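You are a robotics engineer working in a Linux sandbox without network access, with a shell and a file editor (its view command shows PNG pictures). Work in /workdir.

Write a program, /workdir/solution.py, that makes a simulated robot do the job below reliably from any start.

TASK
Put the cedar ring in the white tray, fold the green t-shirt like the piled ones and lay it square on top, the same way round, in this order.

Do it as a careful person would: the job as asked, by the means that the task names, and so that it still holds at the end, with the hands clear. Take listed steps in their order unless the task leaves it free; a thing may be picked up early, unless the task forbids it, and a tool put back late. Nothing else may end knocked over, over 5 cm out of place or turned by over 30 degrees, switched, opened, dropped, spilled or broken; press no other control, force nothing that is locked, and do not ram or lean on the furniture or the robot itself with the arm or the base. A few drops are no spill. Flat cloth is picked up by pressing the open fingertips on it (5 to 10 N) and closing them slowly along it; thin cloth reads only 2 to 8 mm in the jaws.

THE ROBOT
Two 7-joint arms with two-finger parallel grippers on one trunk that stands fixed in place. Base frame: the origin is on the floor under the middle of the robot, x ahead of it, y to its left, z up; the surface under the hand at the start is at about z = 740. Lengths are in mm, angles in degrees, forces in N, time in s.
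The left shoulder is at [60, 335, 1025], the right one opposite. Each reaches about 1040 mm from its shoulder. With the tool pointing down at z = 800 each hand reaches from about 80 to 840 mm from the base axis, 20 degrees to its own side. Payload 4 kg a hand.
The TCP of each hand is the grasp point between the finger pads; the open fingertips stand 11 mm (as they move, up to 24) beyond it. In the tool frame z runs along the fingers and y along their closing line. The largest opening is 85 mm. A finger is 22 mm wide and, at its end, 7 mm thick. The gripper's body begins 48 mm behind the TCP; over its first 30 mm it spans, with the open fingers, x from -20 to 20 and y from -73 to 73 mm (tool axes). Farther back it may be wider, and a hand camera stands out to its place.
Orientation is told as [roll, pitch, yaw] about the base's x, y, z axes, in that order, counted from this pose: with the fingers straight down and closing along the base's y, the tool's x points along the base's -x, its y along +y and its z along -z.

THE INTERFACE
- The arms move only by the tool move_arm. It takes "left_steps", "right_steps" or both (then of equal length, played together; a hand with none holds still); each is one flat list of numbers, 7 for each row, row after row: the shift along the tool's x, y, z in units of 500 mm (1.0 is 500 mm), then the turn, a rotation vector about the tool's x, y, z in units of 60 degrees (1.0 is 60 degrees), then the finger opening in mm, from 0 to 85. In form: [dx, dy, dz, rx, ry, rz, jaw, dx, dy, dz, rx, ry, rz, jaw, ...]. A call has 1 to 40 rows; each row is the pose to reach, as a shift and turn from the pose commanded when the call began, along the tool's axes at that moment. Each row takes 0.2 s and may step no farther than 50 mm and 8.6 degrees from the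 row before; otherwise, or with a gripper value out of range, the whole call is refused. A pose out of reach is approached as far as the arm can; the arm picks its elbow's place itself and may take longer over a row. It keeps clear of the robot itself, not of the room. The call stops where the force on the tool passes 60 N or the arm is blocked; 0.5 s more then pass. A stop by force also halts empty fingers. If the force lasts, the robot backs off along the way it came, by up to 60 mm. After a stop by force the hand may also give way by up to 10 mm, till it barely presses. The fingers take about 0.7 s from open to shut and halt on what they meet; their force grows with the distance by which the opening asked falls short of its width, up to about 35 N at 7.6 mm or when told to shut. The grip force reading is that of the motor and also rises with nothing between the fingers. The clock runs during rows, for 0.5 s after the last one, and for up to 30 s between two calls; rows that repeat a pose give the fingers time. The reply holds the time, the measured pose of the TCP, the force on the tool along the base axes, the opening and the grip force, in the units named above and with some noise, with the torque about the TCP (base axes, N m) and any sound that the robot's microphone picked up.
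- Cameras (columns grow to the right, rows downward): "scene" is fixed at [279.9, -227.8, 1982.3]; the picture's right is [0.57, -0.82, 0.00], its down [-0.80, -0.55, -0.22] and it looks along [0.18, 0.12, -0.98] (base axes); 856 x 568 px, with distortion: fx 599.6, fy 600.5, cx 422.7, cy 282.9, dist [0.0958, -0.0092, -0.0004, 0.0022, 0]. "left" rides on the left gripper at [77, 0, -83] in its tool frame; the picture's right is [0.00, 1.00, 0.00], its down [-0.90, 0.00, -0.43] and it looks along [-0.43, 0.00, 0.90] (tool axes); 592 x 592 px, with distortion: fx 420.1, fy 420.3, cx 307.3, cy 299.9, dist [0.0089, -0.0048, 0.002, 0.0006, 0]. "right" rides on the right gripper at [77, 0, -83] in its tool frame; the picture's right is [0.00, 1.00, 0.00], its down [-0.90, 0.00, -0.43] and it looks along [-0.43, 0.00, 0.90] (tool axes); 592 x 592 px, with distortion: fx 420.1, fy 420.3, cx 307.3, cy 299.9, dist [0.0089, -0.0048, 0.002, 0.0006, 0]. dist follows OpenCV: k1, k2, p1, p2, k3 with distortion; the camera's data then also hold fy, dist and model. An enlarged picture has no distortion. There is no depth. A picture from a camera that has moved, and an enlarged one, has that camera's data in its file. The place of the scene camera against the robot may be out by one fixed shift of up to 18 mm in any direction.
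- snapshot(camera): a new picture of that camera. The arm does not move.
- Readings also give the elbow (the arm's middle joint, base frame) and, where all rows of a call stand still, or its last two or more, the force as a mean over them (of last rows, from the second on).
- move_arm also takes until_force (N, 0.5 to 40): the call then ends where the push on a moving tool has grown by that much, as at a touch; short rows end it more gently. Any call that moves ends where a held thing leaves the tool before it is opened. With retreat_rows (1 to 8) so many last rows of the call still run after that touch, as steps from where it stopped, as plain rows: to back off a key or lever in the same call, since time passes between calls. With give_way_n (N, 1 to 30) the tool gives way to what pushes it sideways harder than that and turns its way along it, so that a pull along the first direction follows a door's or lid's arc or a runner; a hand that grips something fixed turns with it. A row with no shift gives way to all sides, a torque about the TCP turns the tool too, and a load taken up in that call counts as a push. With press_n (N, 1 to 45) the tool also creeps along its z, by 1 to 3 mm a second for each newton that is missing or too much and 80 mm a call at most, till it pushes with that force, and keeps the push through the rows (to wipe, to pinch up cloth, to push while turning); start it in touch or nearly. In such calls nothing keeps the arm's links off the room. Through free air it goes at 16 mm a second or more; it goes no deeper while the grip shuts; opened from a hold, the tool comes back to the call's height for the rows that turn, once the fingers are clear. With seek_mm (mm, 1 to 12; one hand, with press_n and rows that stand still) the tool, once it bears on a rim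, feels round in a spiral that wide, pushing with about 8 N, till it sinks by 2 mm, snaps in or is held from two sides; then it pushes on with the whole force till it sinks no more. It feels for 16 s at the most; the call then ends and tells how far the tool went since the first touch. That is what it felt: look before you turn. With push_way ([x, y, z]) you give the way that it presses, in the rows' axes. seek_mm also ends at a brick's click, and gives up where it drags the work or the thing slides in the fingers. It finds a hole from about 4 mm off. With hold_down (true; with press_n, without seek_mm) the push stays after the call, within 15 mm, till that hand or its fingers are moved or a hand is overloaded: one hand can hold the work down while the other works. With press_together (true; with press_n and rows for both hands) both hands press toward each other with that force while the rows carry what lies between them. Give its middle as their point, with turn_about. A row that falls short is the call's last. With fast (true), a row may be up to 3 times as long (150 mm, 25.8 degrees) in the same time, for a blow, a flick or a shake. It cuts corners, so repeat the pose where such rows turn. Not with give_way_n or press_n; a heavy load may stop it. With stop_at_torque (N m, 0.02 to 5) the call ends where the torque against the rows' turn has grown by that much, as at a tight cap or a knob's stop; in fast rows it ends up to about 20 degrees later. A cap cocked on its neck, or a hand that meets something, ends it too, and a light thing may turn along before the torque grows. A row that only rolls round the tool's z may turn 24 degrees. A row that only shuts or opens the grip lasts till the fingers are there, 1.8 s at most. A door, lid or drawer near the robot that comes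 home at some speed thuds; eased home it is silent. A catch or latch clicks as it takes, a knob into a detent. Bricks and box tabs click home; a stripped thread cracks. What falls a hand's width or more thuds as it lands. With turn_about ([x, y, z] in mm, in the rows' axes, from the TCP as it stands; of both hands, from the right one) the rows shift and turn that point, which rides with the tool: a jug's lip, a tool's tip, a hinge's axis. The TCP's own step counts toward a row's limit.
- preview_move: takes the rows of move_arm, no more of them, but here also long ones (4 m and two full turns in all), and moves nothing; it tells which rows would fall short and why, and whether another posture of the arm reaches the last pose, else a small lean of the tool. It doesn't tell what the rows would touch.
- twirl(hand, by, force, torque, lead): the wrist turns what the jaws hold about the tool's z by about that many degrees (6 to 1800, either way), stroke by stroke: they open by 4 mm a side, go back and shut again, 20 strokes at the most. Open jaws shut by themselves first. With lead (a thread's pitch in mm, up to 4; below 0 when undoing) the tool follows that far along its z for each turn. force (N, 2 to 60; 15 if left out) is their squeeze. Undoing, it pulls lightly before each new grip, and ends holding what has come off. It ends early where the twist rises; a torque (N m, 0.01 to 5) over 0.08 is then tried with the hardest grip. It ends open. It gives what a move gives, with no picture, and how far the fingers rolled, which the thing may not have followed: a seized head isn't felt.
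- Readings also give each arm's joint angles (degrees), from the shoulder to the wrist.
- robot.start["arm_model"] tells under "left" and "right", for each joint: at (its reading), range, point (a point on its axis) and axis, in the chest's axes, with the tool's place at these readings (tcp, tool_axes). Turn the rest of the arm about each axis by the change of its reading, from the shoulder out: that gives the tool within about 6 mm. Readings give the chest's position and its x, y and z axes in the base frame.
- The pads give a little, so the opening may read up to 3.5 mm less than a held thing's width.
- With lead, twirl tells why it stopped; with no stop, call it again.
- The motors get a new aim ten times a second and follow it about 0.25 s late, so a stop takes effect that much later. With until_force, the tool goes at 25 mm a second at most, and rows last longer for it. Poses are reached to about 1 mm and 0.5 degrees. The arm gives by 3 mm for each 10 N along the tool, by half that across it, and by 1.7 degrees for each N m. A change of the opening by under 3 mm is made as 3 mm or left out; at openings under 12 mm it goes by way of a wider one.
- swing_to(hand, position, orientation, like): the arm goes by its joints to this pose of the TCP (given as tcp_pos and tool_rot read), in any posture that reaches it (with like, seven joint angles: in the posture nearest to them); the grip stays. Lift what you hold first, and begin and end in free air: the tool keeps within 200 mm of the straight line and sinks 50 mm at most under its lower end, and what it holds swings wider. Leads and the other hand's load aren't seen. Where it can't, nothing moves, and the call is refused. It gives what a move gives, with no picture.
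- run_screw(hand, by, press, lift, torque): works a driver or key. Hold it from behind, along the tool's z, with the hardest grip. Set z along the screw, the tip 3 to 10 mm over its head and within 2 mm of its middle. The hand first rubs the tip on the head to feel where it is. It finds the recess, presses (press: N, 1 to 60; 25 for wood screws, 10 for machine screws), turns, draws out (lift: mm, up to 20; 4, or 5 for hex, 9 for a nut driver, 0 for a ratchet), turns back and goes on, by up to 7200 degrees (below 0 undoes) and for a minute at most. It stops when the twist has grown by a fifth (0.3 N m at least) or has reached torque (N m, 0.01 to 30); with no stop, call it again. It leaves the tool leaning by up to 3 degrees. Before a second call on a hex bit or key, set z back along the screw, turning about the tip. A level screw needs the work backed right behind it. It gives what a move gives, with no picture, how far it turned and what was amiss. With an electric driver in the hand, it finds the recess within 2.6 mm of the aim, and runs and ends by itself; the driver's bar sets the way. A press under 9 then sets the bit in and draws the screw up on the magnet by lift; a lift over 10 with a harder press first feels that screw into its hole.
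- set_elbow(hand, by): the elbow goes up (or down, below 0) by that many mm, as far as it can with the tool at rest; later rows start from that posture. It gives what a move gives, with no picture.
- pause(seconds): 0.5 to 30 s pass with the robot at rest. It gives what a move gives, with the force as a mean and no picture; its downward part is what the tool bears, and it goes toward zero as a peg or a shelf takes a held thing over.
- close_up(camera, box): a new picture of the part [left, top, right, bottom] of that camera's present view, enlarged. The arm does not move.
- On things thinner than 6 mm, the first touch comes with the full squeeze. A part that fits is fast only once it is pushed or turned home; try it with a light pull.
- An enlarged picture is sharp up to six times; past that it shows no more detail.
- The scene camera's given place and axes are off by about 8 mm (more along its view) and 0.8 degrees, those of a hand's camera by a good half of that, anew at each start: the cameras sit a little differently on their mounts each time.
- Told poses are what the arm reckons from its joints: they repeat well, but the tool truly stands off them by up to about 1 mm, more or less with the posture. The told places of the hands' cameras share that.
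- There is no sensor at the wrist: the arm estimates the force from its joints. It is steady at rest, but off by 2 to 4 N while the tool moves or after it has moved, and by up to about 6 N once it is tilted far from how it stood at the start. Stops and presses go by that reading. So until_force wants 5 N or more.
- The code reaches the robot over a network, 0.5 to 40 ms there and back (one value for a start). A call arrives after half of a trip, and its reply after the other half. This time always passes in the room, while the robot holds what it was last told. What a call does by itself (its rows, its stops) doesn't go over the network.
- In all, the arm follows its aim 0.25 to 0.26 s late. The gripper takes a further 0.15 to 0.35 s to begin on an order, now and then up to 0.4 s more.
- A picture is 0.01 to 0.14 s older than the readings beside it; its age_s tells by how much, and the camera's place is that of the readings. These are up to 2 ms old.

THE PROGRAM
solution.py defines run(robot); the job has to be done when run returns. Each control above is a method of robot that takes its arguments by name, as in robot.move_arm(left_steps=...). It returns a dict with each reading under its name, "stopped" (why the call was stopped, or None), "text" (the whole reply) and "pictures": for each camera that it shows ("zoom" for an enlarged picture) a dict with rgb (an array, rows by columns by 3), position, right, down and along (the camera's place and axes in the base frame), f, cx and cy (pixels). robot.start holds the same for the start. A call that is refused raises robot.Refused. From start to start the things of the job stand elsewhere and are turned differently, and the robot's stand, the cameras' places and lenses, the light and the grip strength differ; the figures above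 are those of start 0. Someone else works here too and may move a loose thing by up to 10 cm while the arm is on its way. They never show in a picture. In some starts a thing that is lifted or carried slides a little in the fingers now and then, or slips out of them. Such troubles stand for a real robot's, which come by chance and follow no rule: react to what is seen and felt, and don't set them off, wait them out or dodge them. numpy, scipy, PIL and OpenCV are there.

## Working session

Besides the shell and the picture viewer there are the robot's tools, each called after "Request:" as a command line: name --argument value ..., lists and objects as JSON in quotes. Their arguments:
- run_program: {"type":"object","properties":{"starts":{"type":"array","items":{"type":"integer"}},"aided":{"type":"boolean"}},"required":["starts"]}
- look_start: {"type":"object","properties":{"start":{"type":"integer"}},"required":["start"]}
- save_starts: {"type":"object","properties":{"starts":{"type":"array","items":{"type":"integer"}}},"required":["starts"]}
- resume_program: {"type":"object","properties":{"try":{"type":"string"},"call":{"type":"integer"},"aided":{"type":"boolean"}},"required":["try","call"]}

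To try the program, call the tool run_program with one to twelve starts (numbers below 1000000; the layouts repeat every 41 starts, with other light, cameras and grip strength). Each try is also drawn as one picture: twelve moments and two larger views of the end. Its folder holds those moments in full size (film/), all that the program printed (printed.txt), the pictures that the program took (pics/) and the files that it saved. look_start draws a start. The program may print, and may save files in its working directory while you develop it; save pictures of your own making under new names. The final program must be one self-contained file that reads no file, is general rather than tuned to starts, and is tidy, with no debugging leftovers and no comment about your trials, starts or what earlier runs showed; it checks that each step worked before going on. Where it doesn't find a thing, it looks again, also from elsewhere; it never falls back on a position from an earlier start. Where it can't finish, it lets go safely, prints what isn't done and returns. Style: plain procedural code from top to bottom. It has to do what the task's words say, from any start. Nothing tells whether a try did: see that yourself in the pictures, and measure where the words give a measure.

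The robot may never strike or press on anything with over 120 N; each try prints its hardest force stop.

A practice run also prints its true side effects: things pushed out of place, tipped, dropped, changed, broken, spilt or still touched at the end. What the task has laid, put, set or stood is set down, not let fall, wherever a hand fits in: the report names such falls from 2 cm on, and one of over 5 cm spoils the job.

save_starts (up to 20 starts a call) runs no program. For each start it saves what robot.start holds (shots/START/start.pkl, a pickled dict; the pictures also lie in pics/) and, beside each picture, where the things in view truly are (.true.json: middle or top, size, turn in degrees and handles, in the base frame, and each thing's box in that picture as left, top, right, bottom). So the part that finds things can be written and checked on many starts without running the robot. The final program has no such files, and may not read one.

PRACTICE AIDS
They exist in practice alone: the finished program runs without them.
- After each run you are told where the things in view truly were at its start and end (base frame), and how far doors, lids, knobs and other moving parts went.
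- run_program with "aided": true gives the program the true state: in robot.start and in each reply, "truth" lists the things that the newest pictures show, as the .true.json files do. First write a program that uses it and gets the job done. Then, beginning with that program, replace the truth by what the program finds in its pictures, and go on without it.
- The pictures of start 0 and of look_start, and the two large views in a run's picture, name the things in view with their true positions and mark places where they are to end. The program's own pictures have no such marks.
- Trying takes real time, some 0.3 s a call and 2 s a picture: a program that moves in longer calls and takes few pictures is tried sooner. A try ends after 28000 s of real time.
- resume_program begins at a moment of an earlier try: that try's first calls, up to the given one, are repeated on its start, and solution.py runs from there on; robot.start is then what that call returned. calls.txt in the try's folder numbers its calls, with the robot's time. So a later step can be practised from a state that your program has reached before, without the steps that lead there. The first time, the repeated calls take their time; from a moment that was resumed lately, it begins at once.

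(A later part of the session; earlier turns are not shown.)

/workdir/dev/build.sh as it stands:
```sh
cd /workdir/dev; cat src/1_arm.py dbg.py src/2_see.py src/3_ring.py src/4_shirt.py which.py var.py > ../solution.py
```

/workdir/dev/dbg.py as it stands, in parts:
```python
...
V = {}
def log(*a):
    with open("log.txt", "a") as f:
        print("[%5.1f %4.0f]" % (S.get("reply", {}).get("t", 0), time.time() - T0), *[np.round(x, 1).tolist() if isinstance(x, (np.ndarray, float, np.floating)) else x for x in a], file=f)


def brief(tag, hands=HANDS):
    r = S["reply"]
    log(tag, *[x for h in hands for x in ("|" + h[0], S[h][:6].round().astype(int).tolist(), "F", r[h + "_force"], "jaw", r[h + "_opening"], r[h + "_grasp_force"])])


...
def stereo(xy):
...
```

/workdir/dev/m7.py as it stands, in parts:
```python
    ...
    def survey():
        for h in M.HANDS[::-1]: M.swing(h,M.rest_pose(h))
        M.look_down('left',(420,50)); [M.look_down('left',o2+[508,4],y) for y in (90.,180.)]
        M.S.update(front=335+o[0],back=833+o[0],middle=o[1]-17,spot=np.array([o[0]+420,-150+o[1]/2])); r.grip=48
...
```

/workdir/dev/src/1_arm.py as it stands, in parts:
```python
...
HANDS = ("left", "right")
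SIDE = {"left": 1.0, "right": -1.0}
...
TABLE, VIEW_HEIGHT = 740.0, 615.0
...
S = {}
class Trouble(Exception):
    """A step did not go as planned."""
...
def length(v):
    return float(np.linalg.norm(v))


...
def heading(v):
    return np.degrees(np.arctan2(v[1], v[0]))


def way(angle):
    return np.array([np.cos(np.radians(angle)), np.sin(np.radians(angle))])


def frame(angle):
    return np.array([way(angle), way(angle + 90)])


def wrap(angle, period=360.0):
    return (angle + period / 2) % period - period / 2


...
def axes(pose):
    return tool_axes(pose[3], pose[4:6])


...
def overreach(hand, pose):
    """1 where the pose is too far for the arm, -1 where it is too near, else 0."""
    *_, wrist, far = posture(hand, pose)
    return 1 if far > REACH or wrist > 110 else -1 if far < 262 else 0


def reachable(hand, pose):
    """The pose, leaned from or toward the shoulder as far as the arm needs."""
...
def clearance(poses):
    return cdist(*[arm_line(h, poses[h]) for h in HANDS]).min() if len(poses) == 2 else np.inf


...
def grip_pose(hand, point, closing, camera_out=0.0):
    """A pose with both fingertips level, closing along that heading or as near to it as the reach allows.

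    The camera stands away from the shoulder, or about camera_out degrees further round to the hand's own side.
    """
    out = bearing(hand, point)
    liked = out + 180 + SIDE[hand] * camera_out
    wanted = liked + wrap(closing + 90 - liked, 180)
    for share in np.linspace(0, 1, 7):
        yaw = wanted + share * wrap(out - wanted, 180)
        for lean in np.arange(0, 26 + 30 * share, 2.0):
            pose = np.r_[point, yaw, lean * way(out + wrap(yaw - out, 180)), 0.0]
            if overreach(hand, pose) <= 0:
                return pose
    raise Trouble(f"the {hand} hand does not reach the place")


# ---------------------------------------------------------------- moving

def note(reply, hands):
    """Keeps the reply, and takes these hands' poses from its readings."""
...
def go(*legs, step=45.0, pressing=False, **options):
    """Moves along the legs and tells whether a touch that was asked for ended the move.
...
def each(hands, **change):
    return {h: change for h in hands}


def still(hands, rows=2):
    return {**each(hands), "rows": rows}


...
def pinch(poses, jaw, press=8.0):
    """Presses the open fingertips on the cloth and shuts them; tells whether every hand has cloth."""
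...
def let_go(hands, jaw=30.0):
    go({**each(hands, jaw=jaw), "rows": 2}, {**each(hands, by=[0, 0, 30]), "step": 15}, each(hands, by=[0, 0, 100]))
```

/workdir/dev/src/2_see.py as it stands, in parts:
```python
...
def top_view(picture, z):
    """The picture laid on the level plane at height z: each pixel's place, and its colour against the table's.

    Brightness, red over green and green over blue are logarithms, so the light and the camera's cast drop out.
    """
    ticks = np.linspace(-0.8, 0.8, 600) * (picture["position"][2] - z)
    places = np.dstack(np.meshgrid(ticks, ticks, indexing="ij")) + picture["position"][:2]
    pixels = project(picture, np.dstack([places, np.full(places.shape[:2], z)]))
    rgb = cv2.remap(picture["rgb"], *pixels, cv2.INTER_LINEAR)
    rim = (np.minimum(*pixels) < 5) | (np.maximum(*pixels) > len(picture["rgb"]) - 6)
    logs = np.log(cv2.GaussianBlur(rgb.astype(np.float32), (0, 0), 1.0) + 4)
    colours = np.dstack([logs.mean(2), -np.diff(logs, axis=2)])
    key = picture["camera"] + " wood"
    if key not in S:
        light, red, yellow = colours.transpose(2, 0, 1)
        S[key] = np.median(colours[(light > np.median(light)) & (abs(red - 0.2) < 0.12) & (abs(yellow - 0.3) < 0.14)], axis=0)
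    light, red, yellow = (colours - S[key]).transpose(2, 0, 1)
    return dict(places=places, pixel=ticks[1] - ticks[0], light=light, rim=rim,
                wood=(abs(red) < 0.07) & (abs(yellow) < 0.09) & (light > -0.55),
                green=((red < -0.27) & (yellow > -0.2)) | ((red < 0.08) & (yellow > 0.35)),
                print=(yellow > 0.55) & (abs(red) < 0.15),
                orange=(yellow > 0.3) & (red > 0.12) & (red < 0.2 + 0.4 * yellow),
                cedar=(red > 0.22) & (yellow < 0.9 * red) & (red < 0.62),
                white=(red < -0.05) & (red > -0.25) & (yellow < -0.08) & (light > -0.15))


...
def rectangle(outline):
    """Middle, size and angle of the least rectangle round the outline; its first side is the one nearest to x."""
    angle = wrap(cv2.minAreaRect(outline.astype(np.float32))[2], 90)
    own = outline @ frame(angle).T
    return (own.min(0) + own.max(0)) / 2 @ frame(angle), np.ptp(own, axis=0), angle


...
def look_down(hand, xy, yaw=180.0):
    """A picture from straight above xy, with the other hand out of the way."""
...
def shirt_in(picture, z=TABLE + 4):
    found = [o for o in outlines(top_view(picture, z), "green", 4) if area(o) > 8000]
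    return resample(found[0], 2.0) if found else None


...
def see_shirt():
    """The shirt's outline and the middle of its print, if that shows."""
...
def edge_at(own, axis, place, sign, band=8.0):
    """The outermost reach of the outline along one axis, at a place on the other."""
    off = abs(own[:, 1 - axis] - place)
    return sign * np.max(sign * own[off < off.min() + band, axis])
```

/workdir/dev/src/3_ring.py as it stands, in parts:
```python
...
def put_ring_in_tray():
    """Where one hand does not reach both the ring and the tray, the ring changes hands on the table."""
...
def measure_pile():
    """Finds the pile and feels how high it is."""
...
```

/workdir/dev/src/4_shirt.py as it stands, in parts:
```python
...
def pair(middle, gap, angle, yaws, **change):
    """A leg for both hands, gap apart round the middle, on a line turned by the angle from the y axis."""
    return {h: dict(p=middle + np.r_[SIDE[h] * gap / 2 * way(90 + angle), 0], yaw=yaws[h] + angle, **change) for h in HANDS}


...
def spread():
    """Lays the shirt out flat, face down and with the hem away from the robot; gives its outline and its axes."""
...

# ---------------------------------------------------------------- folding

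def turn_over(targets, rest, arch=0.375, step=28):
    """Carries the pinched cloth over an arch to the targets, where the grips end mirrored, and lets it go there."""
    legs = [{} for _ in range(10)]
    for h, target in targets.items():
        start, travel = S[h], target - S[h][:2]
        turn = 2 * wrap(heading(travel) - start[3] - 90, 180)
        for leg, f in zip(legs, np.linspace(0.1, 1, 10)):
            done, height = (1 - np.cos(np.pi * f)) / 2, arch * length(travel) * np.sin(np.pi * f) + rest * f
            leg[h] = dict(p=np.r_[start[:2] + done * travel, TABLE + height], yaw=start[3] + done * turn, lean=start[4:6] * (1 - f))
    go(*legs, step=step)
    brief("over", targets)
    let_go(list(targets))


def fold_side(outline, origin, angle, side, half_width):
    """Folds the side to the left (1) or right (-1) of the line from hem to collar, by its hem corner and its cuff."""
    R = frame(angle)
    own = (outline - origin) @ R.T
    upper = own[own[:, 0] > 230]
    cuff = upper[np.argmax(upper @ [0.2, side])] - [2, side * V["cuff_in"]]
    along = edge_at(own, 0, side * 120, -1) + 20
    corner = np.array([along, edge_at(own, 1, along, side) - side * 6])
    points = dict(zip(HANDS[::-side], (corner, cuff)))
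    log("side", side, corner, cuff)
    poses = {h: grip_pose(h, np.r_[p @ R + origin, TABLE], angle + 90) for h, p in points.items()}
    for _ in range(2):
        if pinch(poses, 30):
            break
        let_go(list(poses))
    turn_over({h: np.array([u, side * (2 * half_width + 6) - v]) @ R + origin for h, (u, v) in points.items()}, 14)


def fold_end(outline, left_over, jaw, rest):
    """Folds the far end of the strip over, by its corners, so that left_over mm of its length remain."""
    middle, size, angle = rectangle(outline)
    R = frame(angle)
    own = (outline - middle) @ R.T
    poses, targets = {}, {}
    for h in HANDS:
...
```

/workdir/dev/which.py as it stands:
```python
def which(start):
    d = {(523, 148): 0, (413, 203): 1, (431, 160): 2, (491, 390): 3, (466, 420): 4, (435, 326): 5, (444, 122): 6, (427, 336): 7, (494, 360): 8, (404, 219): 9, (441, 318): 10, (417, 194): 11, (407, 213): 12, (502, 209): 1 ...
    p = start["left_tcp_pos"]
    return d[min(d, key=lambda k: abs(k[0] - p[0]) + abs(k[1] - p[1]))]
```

```bash
cd /workdir/dev; cat xb.py; echo ------; cat dbg.py; echo -----; cat var.py; echo -----; cat which.py; echo ----; cat mkres.py; echo ----; cat m7.py
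```

```text
def fold_collar(outline, length_, side_in, inside, closing, jaw, arch, step):
    middle, size, angle = rectangle(outline)
    R = frame(angle)
    own = (outline - middle) @ R.T
    poses, targets = {}, {}
    for h in HANDS:
        across = edge_at(own, 1, 60 - size[0] / 2, SIDE[h]) * 0.97 - SIDE[h] * side_in
        point = np.array([edge_at(own, 0, across, -1, 3) + inside, across])
        poses[h] = grip_pose(h, np.r_[point @ R + middle, TABLE], angle - SIDE[h] * closing, 70)
        targets[h] = [2 * length_ - size[0] + V["allow"] - point[0], point[1]] @ R + middle
    log("strip", middle, size, angle)
    pinch(poses, jaw)
    turn_over(targets, 18, arch, step)


def stack_side(outline, pile, back, inside, jaw, tilt, press=12):
    middle, size, angle = rectangle(outline)
    R = frame(angle)
    own = (outline - middle) @ R.T
    poses = {}
    for h in HANDS:
        along = size[0] / 2 - back
        point = [along, edge_at(own, 1, along, SIDE[h]) * 0.97 - SIDE[h] * inside] @ R + middle
        poses[h] = grip_pose(h, np.r_[point, TABLE], angle + 90)
        poses[h][4:6] -= SIDE[h] * tilt * R[1]
        poses[h] = reachable(h, poses[h])
    log("packet", middle, size, angle)
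    pinch(poses, jaw, press=press)
    start, gap = (S["left"] + S["right"])[:3] / 2, length((S["left"] - S["right"])[:2])
    top, P = S["pile top"], frame(pile["angle"])
    hang = size[0] - back

    def leg(xy, z, turn, leans):
        both = pair(np.r_[xy, z], gap - 4 * (leans[1] > 30), turn, dict.fromkeys(HANDS, 180.0))
        return {h: dict(both[h], lean=lean * way(turn + 90) + 20 * way(turn)) for h, lean in zip(HANDS, leans)}

    def over_pile(along, up):
        return leg(pile["middle"] + (along + 4) * P[0], top + up, pile["angle"], (0, 40))

    go(leg(start[:2] - 20 * R[0], TABLE + 70, angle, (-10, 10)), leg(start[:2] - 120 * R[0], TABLE + hang + 20, angle, (-10, 15)), leg(start[:2] - 140 * R[0], TABLE + hang + 90, angle, (-10, 20)),
       over_pile(-99, hang + 45), still(HANDS, 3), step=30)
    brief("hung")
    S["robot"].snapshot(camera="left")
    end = size[0] / 2 - back
    go(over_pile(-105, hang - 10), over_pile(end - 45, 60), over_pile(end, 18), step=20)
    brief("placed")
    go({**each(HANDS, jaw=34), "rows": 2}, {**{h: dict(by=-35 * axes(S[h])[:, 2] + [0, 0, 10]) for h in HANDS}, "step": 15}, each(HANDS, by=[0, 0, 100]))
------
# ---------------------------------------------------------------- debugging (not in the final program)
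import time
T0 = time.time()
V = {}


def log(*a):
    with open("log.txt", "a") as f:
        print("[%5.1f %4.0f]" % (S.get("reply", {}).get("t", 0), time.time() - T0), *[np.round(x, 1).tolist() if isinstance(x, (np.ndarray, float, np.floating)) else x for x in a], file=f)


def brief(tag, hands=HANDS):
    r = S["reply"]
    log(tag, *[x for h in hands for x in ("|" + h[0], S[h][:6].round().astype(int).tolist(), "F", r[h + "_force"], "jaw", r[h + "_opening"], r[h + "_grasp_force"])])


def log_truth(r):
    S["pictures"] = S.get("pictures", 0) + 1
    for g in r.get("truth", []):
        if g["name"] == "green t-shirt":
            log("  pic", S["pictures"], "tee", np.array(g["own_corners"]).astype(int), "neck", g["neck"], "open", g["lies_open"], "top", g["top_z"], "corners", np.array(g["corners"]).astype(int)[:, :2])
        if g["name"] == "cedar ring" and not S.get("ring done"):
            log("  pic", S["pictures"], "ring", g["centre"])


def stereo(xy):
    for dy in (-60, 60):
        lean = -CAMERA_TILT * way(180)
        place = np.r_[xy[0] - 25, xy[1] + dy - 20 * (xy[1] - S["middle"] > 300), TABLE + 420] - tool_axes(180, lean) @ CAMERA_PLACE
        go({"left": dict(p=place, yaw=180, lean=lean, jaw=85)})
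        S["robot"].snapshot(camera="left")


-----


DEFAULT = dict(lays=7, hem_in=5, inset=15, cuff_in=12, half_width=92, allow=22, tuck=322, fold_side=22, fold_in=12, fold_jaw=54)


def variant(robot):
    V.update(DEFAULT)
-----


def which(start):
    d = {(523, 148): 0, (413, 203): 1, (431, 160): 2, (491, 390): 3, (466, 420): 4, (435, 326): 5, (444, 122): 6, (427, 336): 7, (494, 360): 8, (404, 219): 9, (441, 318): 10, (417, 194): 11, (407, 213): 12, (502, 209): 13, (414, 199): 14, (438, 141): 15, (516, 383): 16, (450, 429): 17, (447, 310): 18, (438, 137): 19, (500, 406): 20, (430, 332): 21, (426, 173): 22, (459, 292): 23, (486, 242): 24, (481, 253): 25, (492, 232): 26, (428, 168): 27, (411, 206): 28, (408, 212): 29, (421, 185): 30, (424, 177): 31, (508, 192): 32, (409, 209): 33, (499, 379): 34, (402, 223): 35, (530, 324): 36, (415, 197): 37, (417, 193): 38, (424, 181): 39}
    p = start["left_tcp_pos"]
    return d[min(d, key=lambda k: abs(k[0] - p[0]) + abs(k[1] - p[1]))]
----
"""mkres.py RUN START 'python body' -> solution.py that resumes with that start's knowledge"""
import sys,re,subprocess
run,s,body=sys.argv[1:4]
L=open(f'/workdir/runs/{run}_start{s}/log.txt').read()
t=re.search(r'\] table (\S+) (\S+) (\S+)',L).groups(); e=re.search(r'error (\[.*?\])',L).group(1)
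top=re.search(r'pile top (\S+)',L).group(1); p=re.findall(r'\] pile (\[.*?\]) (\[.*?\]) (\S+)',L)[-1]
subprocess.run(['sh','/workdir/dev/build.sh'])
open('/workdir/solution.py','a').write(f'''

def variant(robot):
    V.update(DEFAULT)
    S.update({{"front": {t[0]}, "back": {t[1]}, "middle": {t[2]}, "left error": np.array({e}), "pile top": {top}, "ring done": True}})
    for h in HANDS:
        S[h][6] = min(opening(h), 85)


def job():
    pile = dict(middle=np.array({p[0]}), size=np.array({p[1]}), angle={p[2]})
'''+''.join('    '+l+'\n' for l in body.split('\n')))
----
import pickle,os
from data import *
from mock import Mock
REF=module('solution.py')
def real(run,s,k):
    REF.S.clear(); p=[p for p in pics(run,s) if p['position'][2]>1250][k]; p['camera']='left'
    return REF.shirt_in(p)-offset(s)[:2]
heapA,heapB,cone,tee=real('011',1,1),real('011',7,1),real('009',13,0),real('009',13,1)
for s in map(int,sys.argv[1:]):
    M=module('solution.py'); st=pickle.load(open(f'/workdir/shots/{s}/start.pkl','rb')); o=offset(s); print(s,o)
    M.log=lambda *a: print('    LOG',*a) if a[0] in('trouble',) else None
    r=Mock(M,st); o2=o[:2]
    def survey():
        for h in M.HANDS[::-1]: M.swing(h,M.rest_pose(h))
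        M.look_down('left',(420,50)); [M.look_down('left',o2+[508,4],y) for y in (90.,180.)]
        M.S.update(front=335+o[0],back=833+o[0],middle=o[1]-17,spot=np.array([o[0]+420,-150+o[1]/2])); r.grip=48
    M.survey=survey
    rings=iter([o+[485,455,782]]*2+[np.array([o[0]+420,-150+o[1]/2,740])]*2+[o+[690,-460,744]])
    M.ring_in=lambda p:next(rings)
    M.tray_in=lambda p:dict(middle=o2+[717,-460],size=np.array([220,290]),angle=0)
    def pile_in(p): r.grip=3; M.S['pile top']=782; return dict(middle=o2+[482,460],size=np.array([211,175]),angle=1)
    M.pile_in=pile_in
    def shape(clip=(-300,300),u0=0,origin=None,a=180):
        p=M.resample(M.SHIRT,2.); p[:,1]=np.clip(p[:,1],*clip); p[:,0]=np.maximum(p[:,0],u0); return M.resample(p@M.frame(a)+(origin if origin is not None else [o[0]+795,M.centre_line()]),2.)
    def seq():
        yield (heapB if s in (0,7,8,9,14) else heapA)+o2,None
        yield cone+o2,None
        yield tee+o2,None
        yield shape(),np.zeros(2)
        side=1 if o[1]>=0 else -1
        yield shape(origin=[o[0]+570,-side*35],a=90*side),None
        yield shape(),None
        yield shape((-300,95)),None
        yield shape((-95,95)),None
        yield shape((-95,95),210),None
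    it=seq()
    def see(): M.look_down('left',[M.S['front']+150,M.S['middle']]); return next(it)
    M.see_shirt=see; M.shirt_in=lambda *a: shape((-95,95),210)
    M.run(r); print('  time',round(r.t),r.n,M.V['end'])
```

```bash
cd /workdir/dev; cat mock.py; echo -----; cat data.py; echo ----; cat t9.py; echo ----; cat last.py; echo ---; cat sheet.py; echo ---; cat hm.py; echo
```

```text
"""Kinematic stand-in: checks limits and arm clearance along all rows."""
import sys, numpy as np
from scipy.spatial.transform import Rotation as Rot
class Mock:
    class Refused(Exception): pass
    def __init__(s,M,start):
        s.M=M; s.start=start; s.t=0; s.n=0; s.grip=3
        s.P={h:np.array(start[h+'_tcp_pos'],float) for h in M.HANDS}
        s.R={h:Rot.from_euler('xyz',start[h+'_tool_rot'],degrees=True).as_matrix()@M.DOWN for h in M.HANDS}
        s.J={h:85. for h in M.HANDS}
    def pose(s,h):
        M=s.M; R=s.R[h]; lean=M.unit(R[:2,2])*M.arccos(-R[2,2]); yaw=-M.heading((M.tool_axes(0.,lean).T@R)[:2,0])
        return np.r_[s.P[h]+24*R[:,2],yaw,lean,0]
    def reply(s):
        r={'stopped':None,'t':s.t,'text':''}
        for h in s.M.HANDS:
            r[h+'_tcp_pos']=s.P[h].tolist(); r[h+'_tool_rot']=Rot.from_matrix(s.R[h]@s.M.DOWN.T).as_euler('xyz',degrees=True).tolist()
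            r[h+'_force']=[0,0,0]; r[h+'_opening']=max(s.J[h],s.grip); r[h+'_grasp_force']=0; r[h+'_joint angles']=[0]*7; r[h+'_elbow']=s.M.elbow_place(h,s.pose(h)).tolist()
        return r
    def check(s):
        M=s.M; Q={h:s.pose(h) for h in M.HANDS}; w=[]
        L={h:np.vstack([M.arm_line(h,Q[h]),np.linspace(s.P[h]-100*s.R[h][:,2],s.P[h]-100*s.R[h][:,2]+55*s.R[h][:,0],4)]) for h in Q}
        c=M.cdist(*L.values()).min()
        if c<112: w.append(('clear',round(c)))
        for h in Q:
            out,up,el,wr,far=M.posture(h,Q[h])
            if far>722 or far<255: w.append((h+' far',round(far)))
            if wr>113: w.append((h+' q6',round(wr)))
            x=s.R[h][:,0]; z=s.R[h][:,2]; n=np.r_[M.way(out+90),0]; ax=np.cross(z,n)
            q7=np.degrees(np.arctan2(x@n,x@ax/np.linalg.norm(ax)))
            if abs(q7)>160: w.append((h+' q7',round(q7)))
        return w
    def move_arm(s,left_steps=None,right_steps=None,**k):
        rows={h:np.reshape(v,(-1,7)) for h,v in (('left',left_steps),('right',right_steps)) if v}
        P0=dict(s.P); R0=dict(s.R); worst={}; stop=None
        for i in range(len(next(iter(rows.values())))):
            for h,r in rows.items():
                p=P0[h]+R0[h]@r[i,:3]*500; R=R0[h]@Rot.from_rotvec(r[i,3:6]*60,degrees=True).as_matrix()
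                assert np.linalg.norm(p-s.P[h])<=50.0 and np.degrees(Rot.from_matrix(s.R[h].T@R).magnitude())<=8.6 and 0<=r[i,6]<=85,(h,i)
                s.P[h],s.R[h],s.J[h]=p,R,r[i,6]
            s.t+=0.2
            for key,v in s.check():
                if key not in worst or (v<worst[key][0] if key=='clear' or v<300 and 'far' in key else abs(v)>abs(worst[key][0])): worst[key]=(v,i,s.pose('left').round().astype(int).tolist()[:6],s.pose('right').round().astype(int).tolist()[:6])
            if 'until_force' in k and i>=(5 if len(rows)==1 else 1): stop='as much as was asked'; break
        s.t+=0.5; s.n+=1
        f=sys._getframe(2); where=f.f_code.co_name+'<'+f.f_back.f_code.co_name
        for key,v in worst.items(): print('  ',where,key,v)
        return dict(s.reply(),stopped=stop)
    def swing_to(s,hand,position,orientation,like):
        s.P[hand]=np.array(position); s.R[hand]=Rot.from_euler('xyz',orientation,degrees=True).as_matrix()@s.M.DOWN; s.t+=6
        return s.reply()
    def snapshot(s,camera):
        r=s.reply(); r['pictures']={camera:dict(position=np.zeros(3),right=np.zeros(3),down=np.zeros(3))}; return r
-----
import glob,json,sys,numpy as np,cv2,importlib.util
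sys.path.insert(0,'/workdir/dev')
from topview import load
def module(*files):
    import types
    M=types.ModuleType('sol'); exec(compile(''.join(open('/workdir/'+f).read() for f in files),'sol','exec'),M.__dict__); M.log=lambda *a:None; return M
def things(s): return {t['name']:t for t in json.load(open(f'/workdir/shots/{s if s<40 else 27}/pics/000_scene.true.json'))['things']}
def offset(s): return np.array(things(s)['tee tray']['top'])-[717,-460,744]
def pics(run,s): return [load(f) for f in sorted(glob.glob(f'/workdir/runs/{run}_start{s}/pics/*.png')) if '000_' not in f]
def starts(run): return sorted(int(d.split('start')[-1]) for d in glob.glob(f'/workdir/runs/{run}_start*'))
----
from data import *
M=module('dev/src/1_arm.py','dev/src/2_see.py')
for o in sorted({tuple(offset(s)[:2]) for s in range(40)}):
    y=np.clip(0,o[1]-17-50,o[1]-17+45); out=[]
    for sg,own,oth in ((-1,'right','left'),(1,'left','right')):
        best=None
        for la in range(0,46,3):
          for lb in range(-30,51,3):
            P={own:np.array([o[0]+780,y+sg*150,740,180,la,0,0.]),oth:np.array([o[0]+470,y+sg*222,740,180,lb,0,0.])}
            if any(M.overreach(h,P[h]) for h in P): continue
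            c=M.clearance(P); k=(min(c,127),-la-abs(lb))
            if best is None or k>best[0]: best=k,la,lb,round(c)
        out.append(best and best[1:])
    print(o,y,out)
----
"""last.py RUN n width [starts]: the last n left pictures of each try, cut round the shirt"""
from data import *
from mont import mont
M=module('dev/src/1_arm.py','dev/src/2_see.py'); runs,n,w=sys.argv[1].split(','),int(sys.argv[2]),int(sys.argv[3]); ims=[];ls=[]
for run in runs:
  for s in (sys.argv[4].split(',') if len(sys.argv)>4 and sys.argv[4]!='-' else starts(run)):
    fs=[f for f in sorted(glob.glob(f'/workdir/runs/{run}_start{s}/pics/*_left.png')) if '000_' not in f][-n:]
    for f in fs:
        p=load(f); p['camera']='left'; M.S.clear(); z=744; lab=f'{s}:'+f.split('/')[-1][:3]
        o=M.shirt_in(p) if p['position'][2]>1250 else None
        if o is None: im=p['rgb'][250:592,130:472,::-1].astype(np.float32)*1.4
        else:
            c=M.rectangle(o)[0]
            if c[1]-p['position'][1]>-100 and c[1]>330: z=794; o=M.shirt_in(p,z); c=M.rectangle(o)[0]
            half=max(145,M.rectangle(o)[1].max()/2+15)
            t=np.linspace(half,-half,w); G=np.dstack(np.meshgrid(t,t,indexing='ij'))+c
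            im=cv2.remap(p['rgb'],*M.project(p,np.dstack([G,np.full((w,w),z)])),cv2.INTER_CUBIC)[...,::-1].astype(np.float32)
            im=im*125/np.median(im[w//3:2*w//3,w//3:2*w//3,1]); lab+=' %.0fx%.0f'%tuple(M.rectangle(o)[1])
        ims.append(np.clip(im,0,255).astype(np.uint8)); ls.append(lab)
    ims+=[np.zeros((w,w,3),np.uint8)]*(n-len(fs)); ls+=['']*(n-len(fs))
mont(ims,'t.png',int(sys.argv[5]) if len(sys.argv)>5 else n,w,ls)
---
"""sheet.py RUN width [starts|-] [lo hi]: top views of the shirt after the ring step"""
import sys,glob,cv2,numpy as np,re,json
sys.path.insert(0,'/workdir/dev')
from mont import mont
run=sys.argv[1]; w=int(sys.argv[2]); sel=sys.argv[3].split(',') if len(sys.argv)>3 and sys.argv[3]!='-' else None
lo,hi=(int(sys.argv[4]),int(sys.argv[5])) if len(sys.argv)>5 else (0,99)
rows=[]
for d in sorted(glob.glob(f'/workdir/runs/{run}_start*'),key=lambda d:int(d.split('start')[-1])):
    if sel and d.split('start')[-1] not in sel: continue
    fs=[f for f in sorted(glob.glob(d+'/pics/*_left.png')+glob.glob(d+'/pics/*_right.png')) if '000_' not in f]
    try:
        L=open(d+'/log.txt').read(); k=re.search(r'first shirt picture (\d+)',L)
        k=int(k.group(1)) if k else int(re.findall(r'pic (\d+)',L[:L.index('shirt: misfit')])[-1])-1
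    except Exception: k=0
    fs=fs[k:]
    fs=fs[lo:hi] if hi else fs[lo:]
    if fs: rows.append([(cv2.imread(f)[20:460,85:525],d.split('start')[-1]+':'+f.split('/')[-1][:3]) for f in fs])
n=max(map(len,rows)); ims=[];ls=[]
for r in rows:
    r=r+[(np.zeros((440,440,3),np.uint8),'')]*(n-len(r)); ims+=[x[0] for x in r]; ls+=[x[1] for x in r]
mont(ims,'/workdir/dev/t.png',n,w,ls)
---
"""hm.py RUNS width [starts] [cols] [pair index from the end]: picture and height map from the stereo pairs"""
from data import *
from mont import mont
M=module('dev/src/1_arm.py','dev/src/2_see.py'); runs,w=sys.argv[1].split(','),int(sys.argv[2]); ims=[];ls=[]
def height(a,b):
    M.S.clear(); a['camera']='left'; 
    v=M.top_view(a,760); m=v['green']; n,lab,st,cen=cv2.connectedComponentsWithStats(m.astype(np.uint8)); k=1+st[1:,4].argmax(); c=v['places'][lab==k].mean(0)
    base=782 if a['position'][1]-a['off']>300 else 740
    t=np.linspace(140,-140,280); G=np.dstack(np.meshgrid(t,t,indexing='ij'))+c
    def prep(p):
        g=np.log(p['rgb'].astype(np.float32).sum(2)+10); h=cv2.GaussianBlur(g,(0,0),0.8)-cv2.GaussianBlur(g,(0,0),4)
        return h/np.sqrt(cv2.GaussianBlur(h*h,(0,0),3)+1e-5)
    A,B=prep(a),prep(b); zs=np.arange(base-10,base+75,1.5); sc=[]
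    for z in zs:
        P=np.dstack([G,np.full((280,280),z)]); x,y=[cv2.remap(I,*M.project(p,P),cv2.INTER_LINEAR) for I,p in((A,a),(B,b))]
        sc.append(cv2.GaussianBlur(x*y,(0,0),5))
    Z=cv2.medianBlur(zs[np.argmax(sc,0)].astype(np.float32),5)
    rgb=[cv2.remap(p['rgb'],*M.project(p,np.dstack([G,Z])),cv2.INTER_LINEAR).astype(np.float32) for p in (a,b)]
    mask=np.all([(r[...,1]>1.12*r[...,0])|((r[...,1]>1.9*r[...,2])&(r[...,1]>.75*r[...,0])) for r in rgb],0)
    mask=cv2.morphologyEx(cv2.morphologyEx(mask.astype(np.uint8),cv2.MORPH_CLOSE,np.ones((7,7))),cv2.MORPH_OPEN,np.ones((5,5)))
    inner=cv2.erode(mask,np.ones((21,21)))>0; h=Z-base; q=np.percentile(h[inner],[5,50,95,99.5])
    pic=cv2.remap(a['rgb'],*M.project(a,np.dstack([G,np.full((280,280),base+q[1])])),cv2.INTER_LINEAR)[...,::-1].astype(np.float32)
    pic=np.clip(pic*125/np.median(pic[90:190,90:190,1]),0,255).astype(np.uint8)
    col=cv2.applyColorMap(np.clip(h*255/60,0,255).astype(np.uint8),cv2.COLORMAP_TURBO)*mask[...,None]
    return pic,col,'%.0f/%.0f/%.0f/%.0f sd%.1f'%(*q,h[inner].std())
for run in runs:
  for s in (sys.argv[3].split(',') if len(sys.argv)>3 and sys.argv[3]!='-' else starts(run)):
    P=[load(f) for f in sorted(glob.glob(f'/workdir/runs/{run}_start{s}/pics/*_left.png')) if '000_' not in f]
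    P=[dict(p,off=offset(int(s)%41)[1]) for p in P if abs(p['position'][2]-1160)<6 and p['along'][2]<-.99]
    pairs=list(zip(P[::2],P[1::2]))
    for a,b in (pairs if len(sys.argv)<6 else pairs[int(sys.argv[5]):][:1]):
        pic,col,lab=height(a,b); ims+=[pic,col]; ls+=[f'{run}:{s}',lab]; print(run,s,lab)
mont(ims,'t.png',int(sys.argv[4]) if len(sys.argv)>4 else 6,w,ls)
```

```bash
cd /workdir/dev
python - <<'EOF'
import re
p='src/4_shirt.py'; s=open(p).read()
i=s.index('# ---------------------------------------------------------------- folding')
s=s[:i]+'''# ---------------------------------------------------------------- folding

def turn_over(targets, rest, arch):
    """Carries the pinched cloth over an arch to the targets, where the grips end mirrored, and lets it go there."""
    legs = [{} for _ in range(10)]
    for h, target in targets.items():
        start, travel = S[h], target - S[h][:2]
        turn = 2 * wrap(heading(travel) - start[3] - 90, 180)
        for leg, f in zip(legs, np.linspace(0.1, 1, 10)):
            done, height = (1 - np.cos(np.pi * f)) / 2, arch * length(travel) * np.sin(np.pi * f) + rest * f
            leg[h] = dict(p=np.r_[start[:2] + done * travel, TABLE + height], yaw=start[3] + done * turn, lean=start[4:6] * (1 - f))
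    go(*legs, step=28)
    brief("over", targets)
    let_go(list(targets))


def pinch_firmly(poses, jaw, least=1.2, press=9.0):
    """Pinches till each hand has cloth of at least that thickness, pressing harder each time."""
    for more in (0, 3, 6):
        if pinch(poses, jaw, press + more) and min(map(opening, poses)) > least:
            return
        let_go(list(poses), jaw)
    raise Trouble("no cloth in the fingers")


def fold_side(outline, origin, angle, side, half_width):
    """Folds the side to the left (1) or right (-1) of the line from hem to collar, by its hem corner and its cuff."""
    R = frame(angle)
    own = (outline - origin) @ R.T
    upper = own[own[:, 0] > 230]
    cuff = upper[np.argmax(upper @ [0.2, side])] - [2, side * V["cuff_in"]]
    along = edge_at(own, 0, side * 120, -1) + 20
    corner = np.array([along, edge_at(own, 1, along, side) - side * V["corner_in"]])
    points = dict(zip(HANDS[::-side], (corner, cuff)))
    log("side", side, corner, cuff)
    pinch_firmly(level_pair({h: p @ R + origin for h, p in points.items()}, angle), 30)
    turn_over({h: np.array([u, side * (2 * half_width + 6) - v]) @ R + origin for h, (u, v) in points.items()}, 14, 0.375)


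def fold_collar(outline, left_over):
    """Folds the near end of the strip over by its shoulders, so that left_over mm of its length remain."""
    middle, size, angle = rectangle(outline)
    R = frame(angle)
    own = (outline - middle) @ R.T
    poses, targets = {}, {}
    for h in HANDS:
        across = edge_at(own, 1, 60 - size[0] / 2, SIDE[h]) * 0.97 - SIDE[h] * 16
        point = np.array([edge_at(own, 0, across, -1, 3) + 7, across])
        poses[h] = grip_pose(h, np.r_[point @ R + middle, TABLE], angle, 70)
        targets[h] = [2 * left_over - size[0] + V["allow"] - point[0], point[1]] @ R + middle
    log("strip", middle, size, angle)
    pinch_firmly(poses, 32)
    turn_over(targets, 18, V["arch"])


# ---------------------------------------------------------------- stacking

def stack(outline, pile):
    """Takes the packet by its sides near the collar, lets it hang and lays it out on the pile."""
    middle, size, angle = rectangle(outline)
    R, P, top = frame(angle), frame(pile["angle"]), S["pile top"]
    own = (outline - middle) @ R.T
    along, hang, poses = size[0] / 2 - V["back"], size[0] - V["back"], {}
    for h in HANDS:
        point = [along, edge_at(own, 1, along, SIDE[h]) * 0.97 - SIDE[h] * 25] @ R + middle
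        poses[h] = grip_pose(h, np.r_[point, TABLE], angle + 90)
        poses[h][4:6] -= SIDE[h] * 10 * R[1]
        poses[h] = reachable(h, poses[h])
    log("packet", middle, size, angle)
    pinch(poses, 62, press=12)
    start, gap = (S["left"] + S["right"])[:2] / 2, length((S["left"] - S["right"])[:2])

    def leg(xy, z, turn, leans):
        both = pair(np.r_[xy, z], gap - 4 * (leans[1] > 30), turn, dict.fromkeys(HANDS, 180.0))
        return {h: dict(both[h], lean=lean * way(turn + 90) + 20 * way(turn)) for h, lean in zip(HANDS, leans)}

    def over_pile(forward, up):
        return leg(pile["middle"] + (forward + 4) * P[0], top + up, pile["angle"], (0, 40))

    go(leg(start - 20 * R[0], TABLE + 70, angle, (-10, 10)), leg(start - 120 * R[0], TABLE + hang + 20, angle, (-10, 15)),
       leg(start - 140 * R[0], TABLE + hang + 90, angle, (-10, 20)), over_pile(-99, hang + 45), still(HANDS, 3), step=30)
    brief("hung")
    go(over_pile(-105, hang - 10), over_pile(along - 45, 60), over_pile(along, 18), step=20)
    brief("placed")
    go({**each(HANDS, jaw=34), "rows": 2}, {**{h: dict(by=-35 * axes(S[h])[:, 2] + [0, 0, 10]) for h in HANDS}, "step": 15}, each(HANDS, by=[0, 0, 100]))


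def result(pile):
    outline = shirt_in(look_down("left", pile["middle"]), S["pile top"] + 12)
    middle, size, angle = rectangle(outline)
    log("result", middle - pile["middle"], size, angle - pile["angle"])
    stereo(pile["middle"])


def job():
    survey()
    put_ring_in_tray()
    S["ring done"] = True
    pile = measure_pile()
    outline, origin, angle = spread()
    for side in (1, -1):
        fold_side(outline, origin, angle, side, V["half_width"])
        outline = see_shirt()[0]
    fold_collar(outline, V["length"])
    outline = see_shirt()[0]
    stereo(rectangle(outline)[0])
    stack(outline, pile)
    result(pile)


def run(robot):
    S.clear()
    S.update({h: np.array([0, 0, 0, 180.0, 0, 0, 85.0]) for h in HANDS}, robot=robot)
    note(robot.start, HANDS)
    variant(robot)
    try:
        job()
    except (Trouble, robot.Refused) as trouble:
        log("trouble", trouble)
'''
open(p,'w').write(s)
p='src/1_arm.py'; s=open(p).read()
s=s.replace('''# ---------------------------------------------------------------- moving
''','''def level_pair(points, yaw):
    """Poses on the table with level fingertips, leaned as little as the reach and the other arm allow."""
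    choices = [[q for q in (np.r_[points[h], TABLE, yaw, -lean * way(yaw), 0.0] for lean in range(-12, 52, 3)) if not overreach(h, q)] for h in HANDS]
    pairs = [dict(left=left, right=right) for left in choices[0] for right in choices[1]]
    if not pairs:
        raise Trouble("the hands do not reach the cloth")
    return max(pairs, key=lambda poses: (min(clearance(poses), 127), -sum(length(q[4:6]) for q in poses.values())))


# ---------------------------------------------------------------- moving
''').replace('''    raise Trouble(f"the {hand} hand does not reach the place")


def level''','''    raise Trouble(f"the {hand} hand does not reach the place")


def level''')
open(p,'w').write(s)
p='src/2_see.py'; s=open(p).read()
s=s.replace('print=(yellow > 0.55) & (abs(red) < 0.15)','print=(yellow > 0.4) & (red > -0.27)')
open(p,'w').write(s)
EOF
cat > var.py <<'EOF'


DEFAULT = dict(lays=7, hem_in=5, inset=15, cuff_in=12, corner_in=8, half_width=92, allow=22, length=216, arch=0.28, back=70)


def variant(robot):
    V.update(DEFAULT)
EOF
sh build.sh
sed -i "s/yield shape((-95,95),210),None/yield shape((-95,95),0)[:]*[.5,1]+[(o[0]+795)\/2+10,0],None/; s/,M.V\['end'\])/)/" m7.py
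python m7.py 13 14 23 11 12 9 2 3 4 5 6 7 8 0 2>&1 | cut -c1-170
```

```text
13 [0. 0. 0.]
  time 265 99
14 [50.  0.  0.]
  time 261 98
23 [ 50. 100.   0.]
  time 267 99
11 [-50.  50.   0.]
  time 263 99
12 [ 0. 50.  0.]
  time 264 99
9 [50. 50.  0.]
  time 260 98
2 [-50.   0.   0.]
  time 263 99
3 [-100.  100.    0.]
  time 264 99
4 [-100.  150.    0.]
  time 265 99
5 [  0. 100.   0.]
  time 265 99
6 [-50. -50.   0.]
  time 263 99
7 [-50. 150.   0.]
  time 259 98
8 [ 50. 150.   0.]
  time 263 98
0 [  0. -50.   0.]
  time 258 98
```

```bash
cd /workdir/dev; cat > var.py <<'EOF'


DEFAULT = dict(lays=7, hem_in=5, inset=15, cuff_in=12, corner_in=8, half_width=92, allow=22, length=216, arch=0.28, back=70)


def variant(robot):
    V.update(DEFAULT)
    s = which(robot.start)
    V["arch"] = {13: .22, 11: .22, 3: .22, 7: .22, 14: .29, 9: .29, 4: .29, 0: .29}.get(s, .36)
    log("variant", s, V)
EOF
sh build.sh
```

```text
(no output)
```

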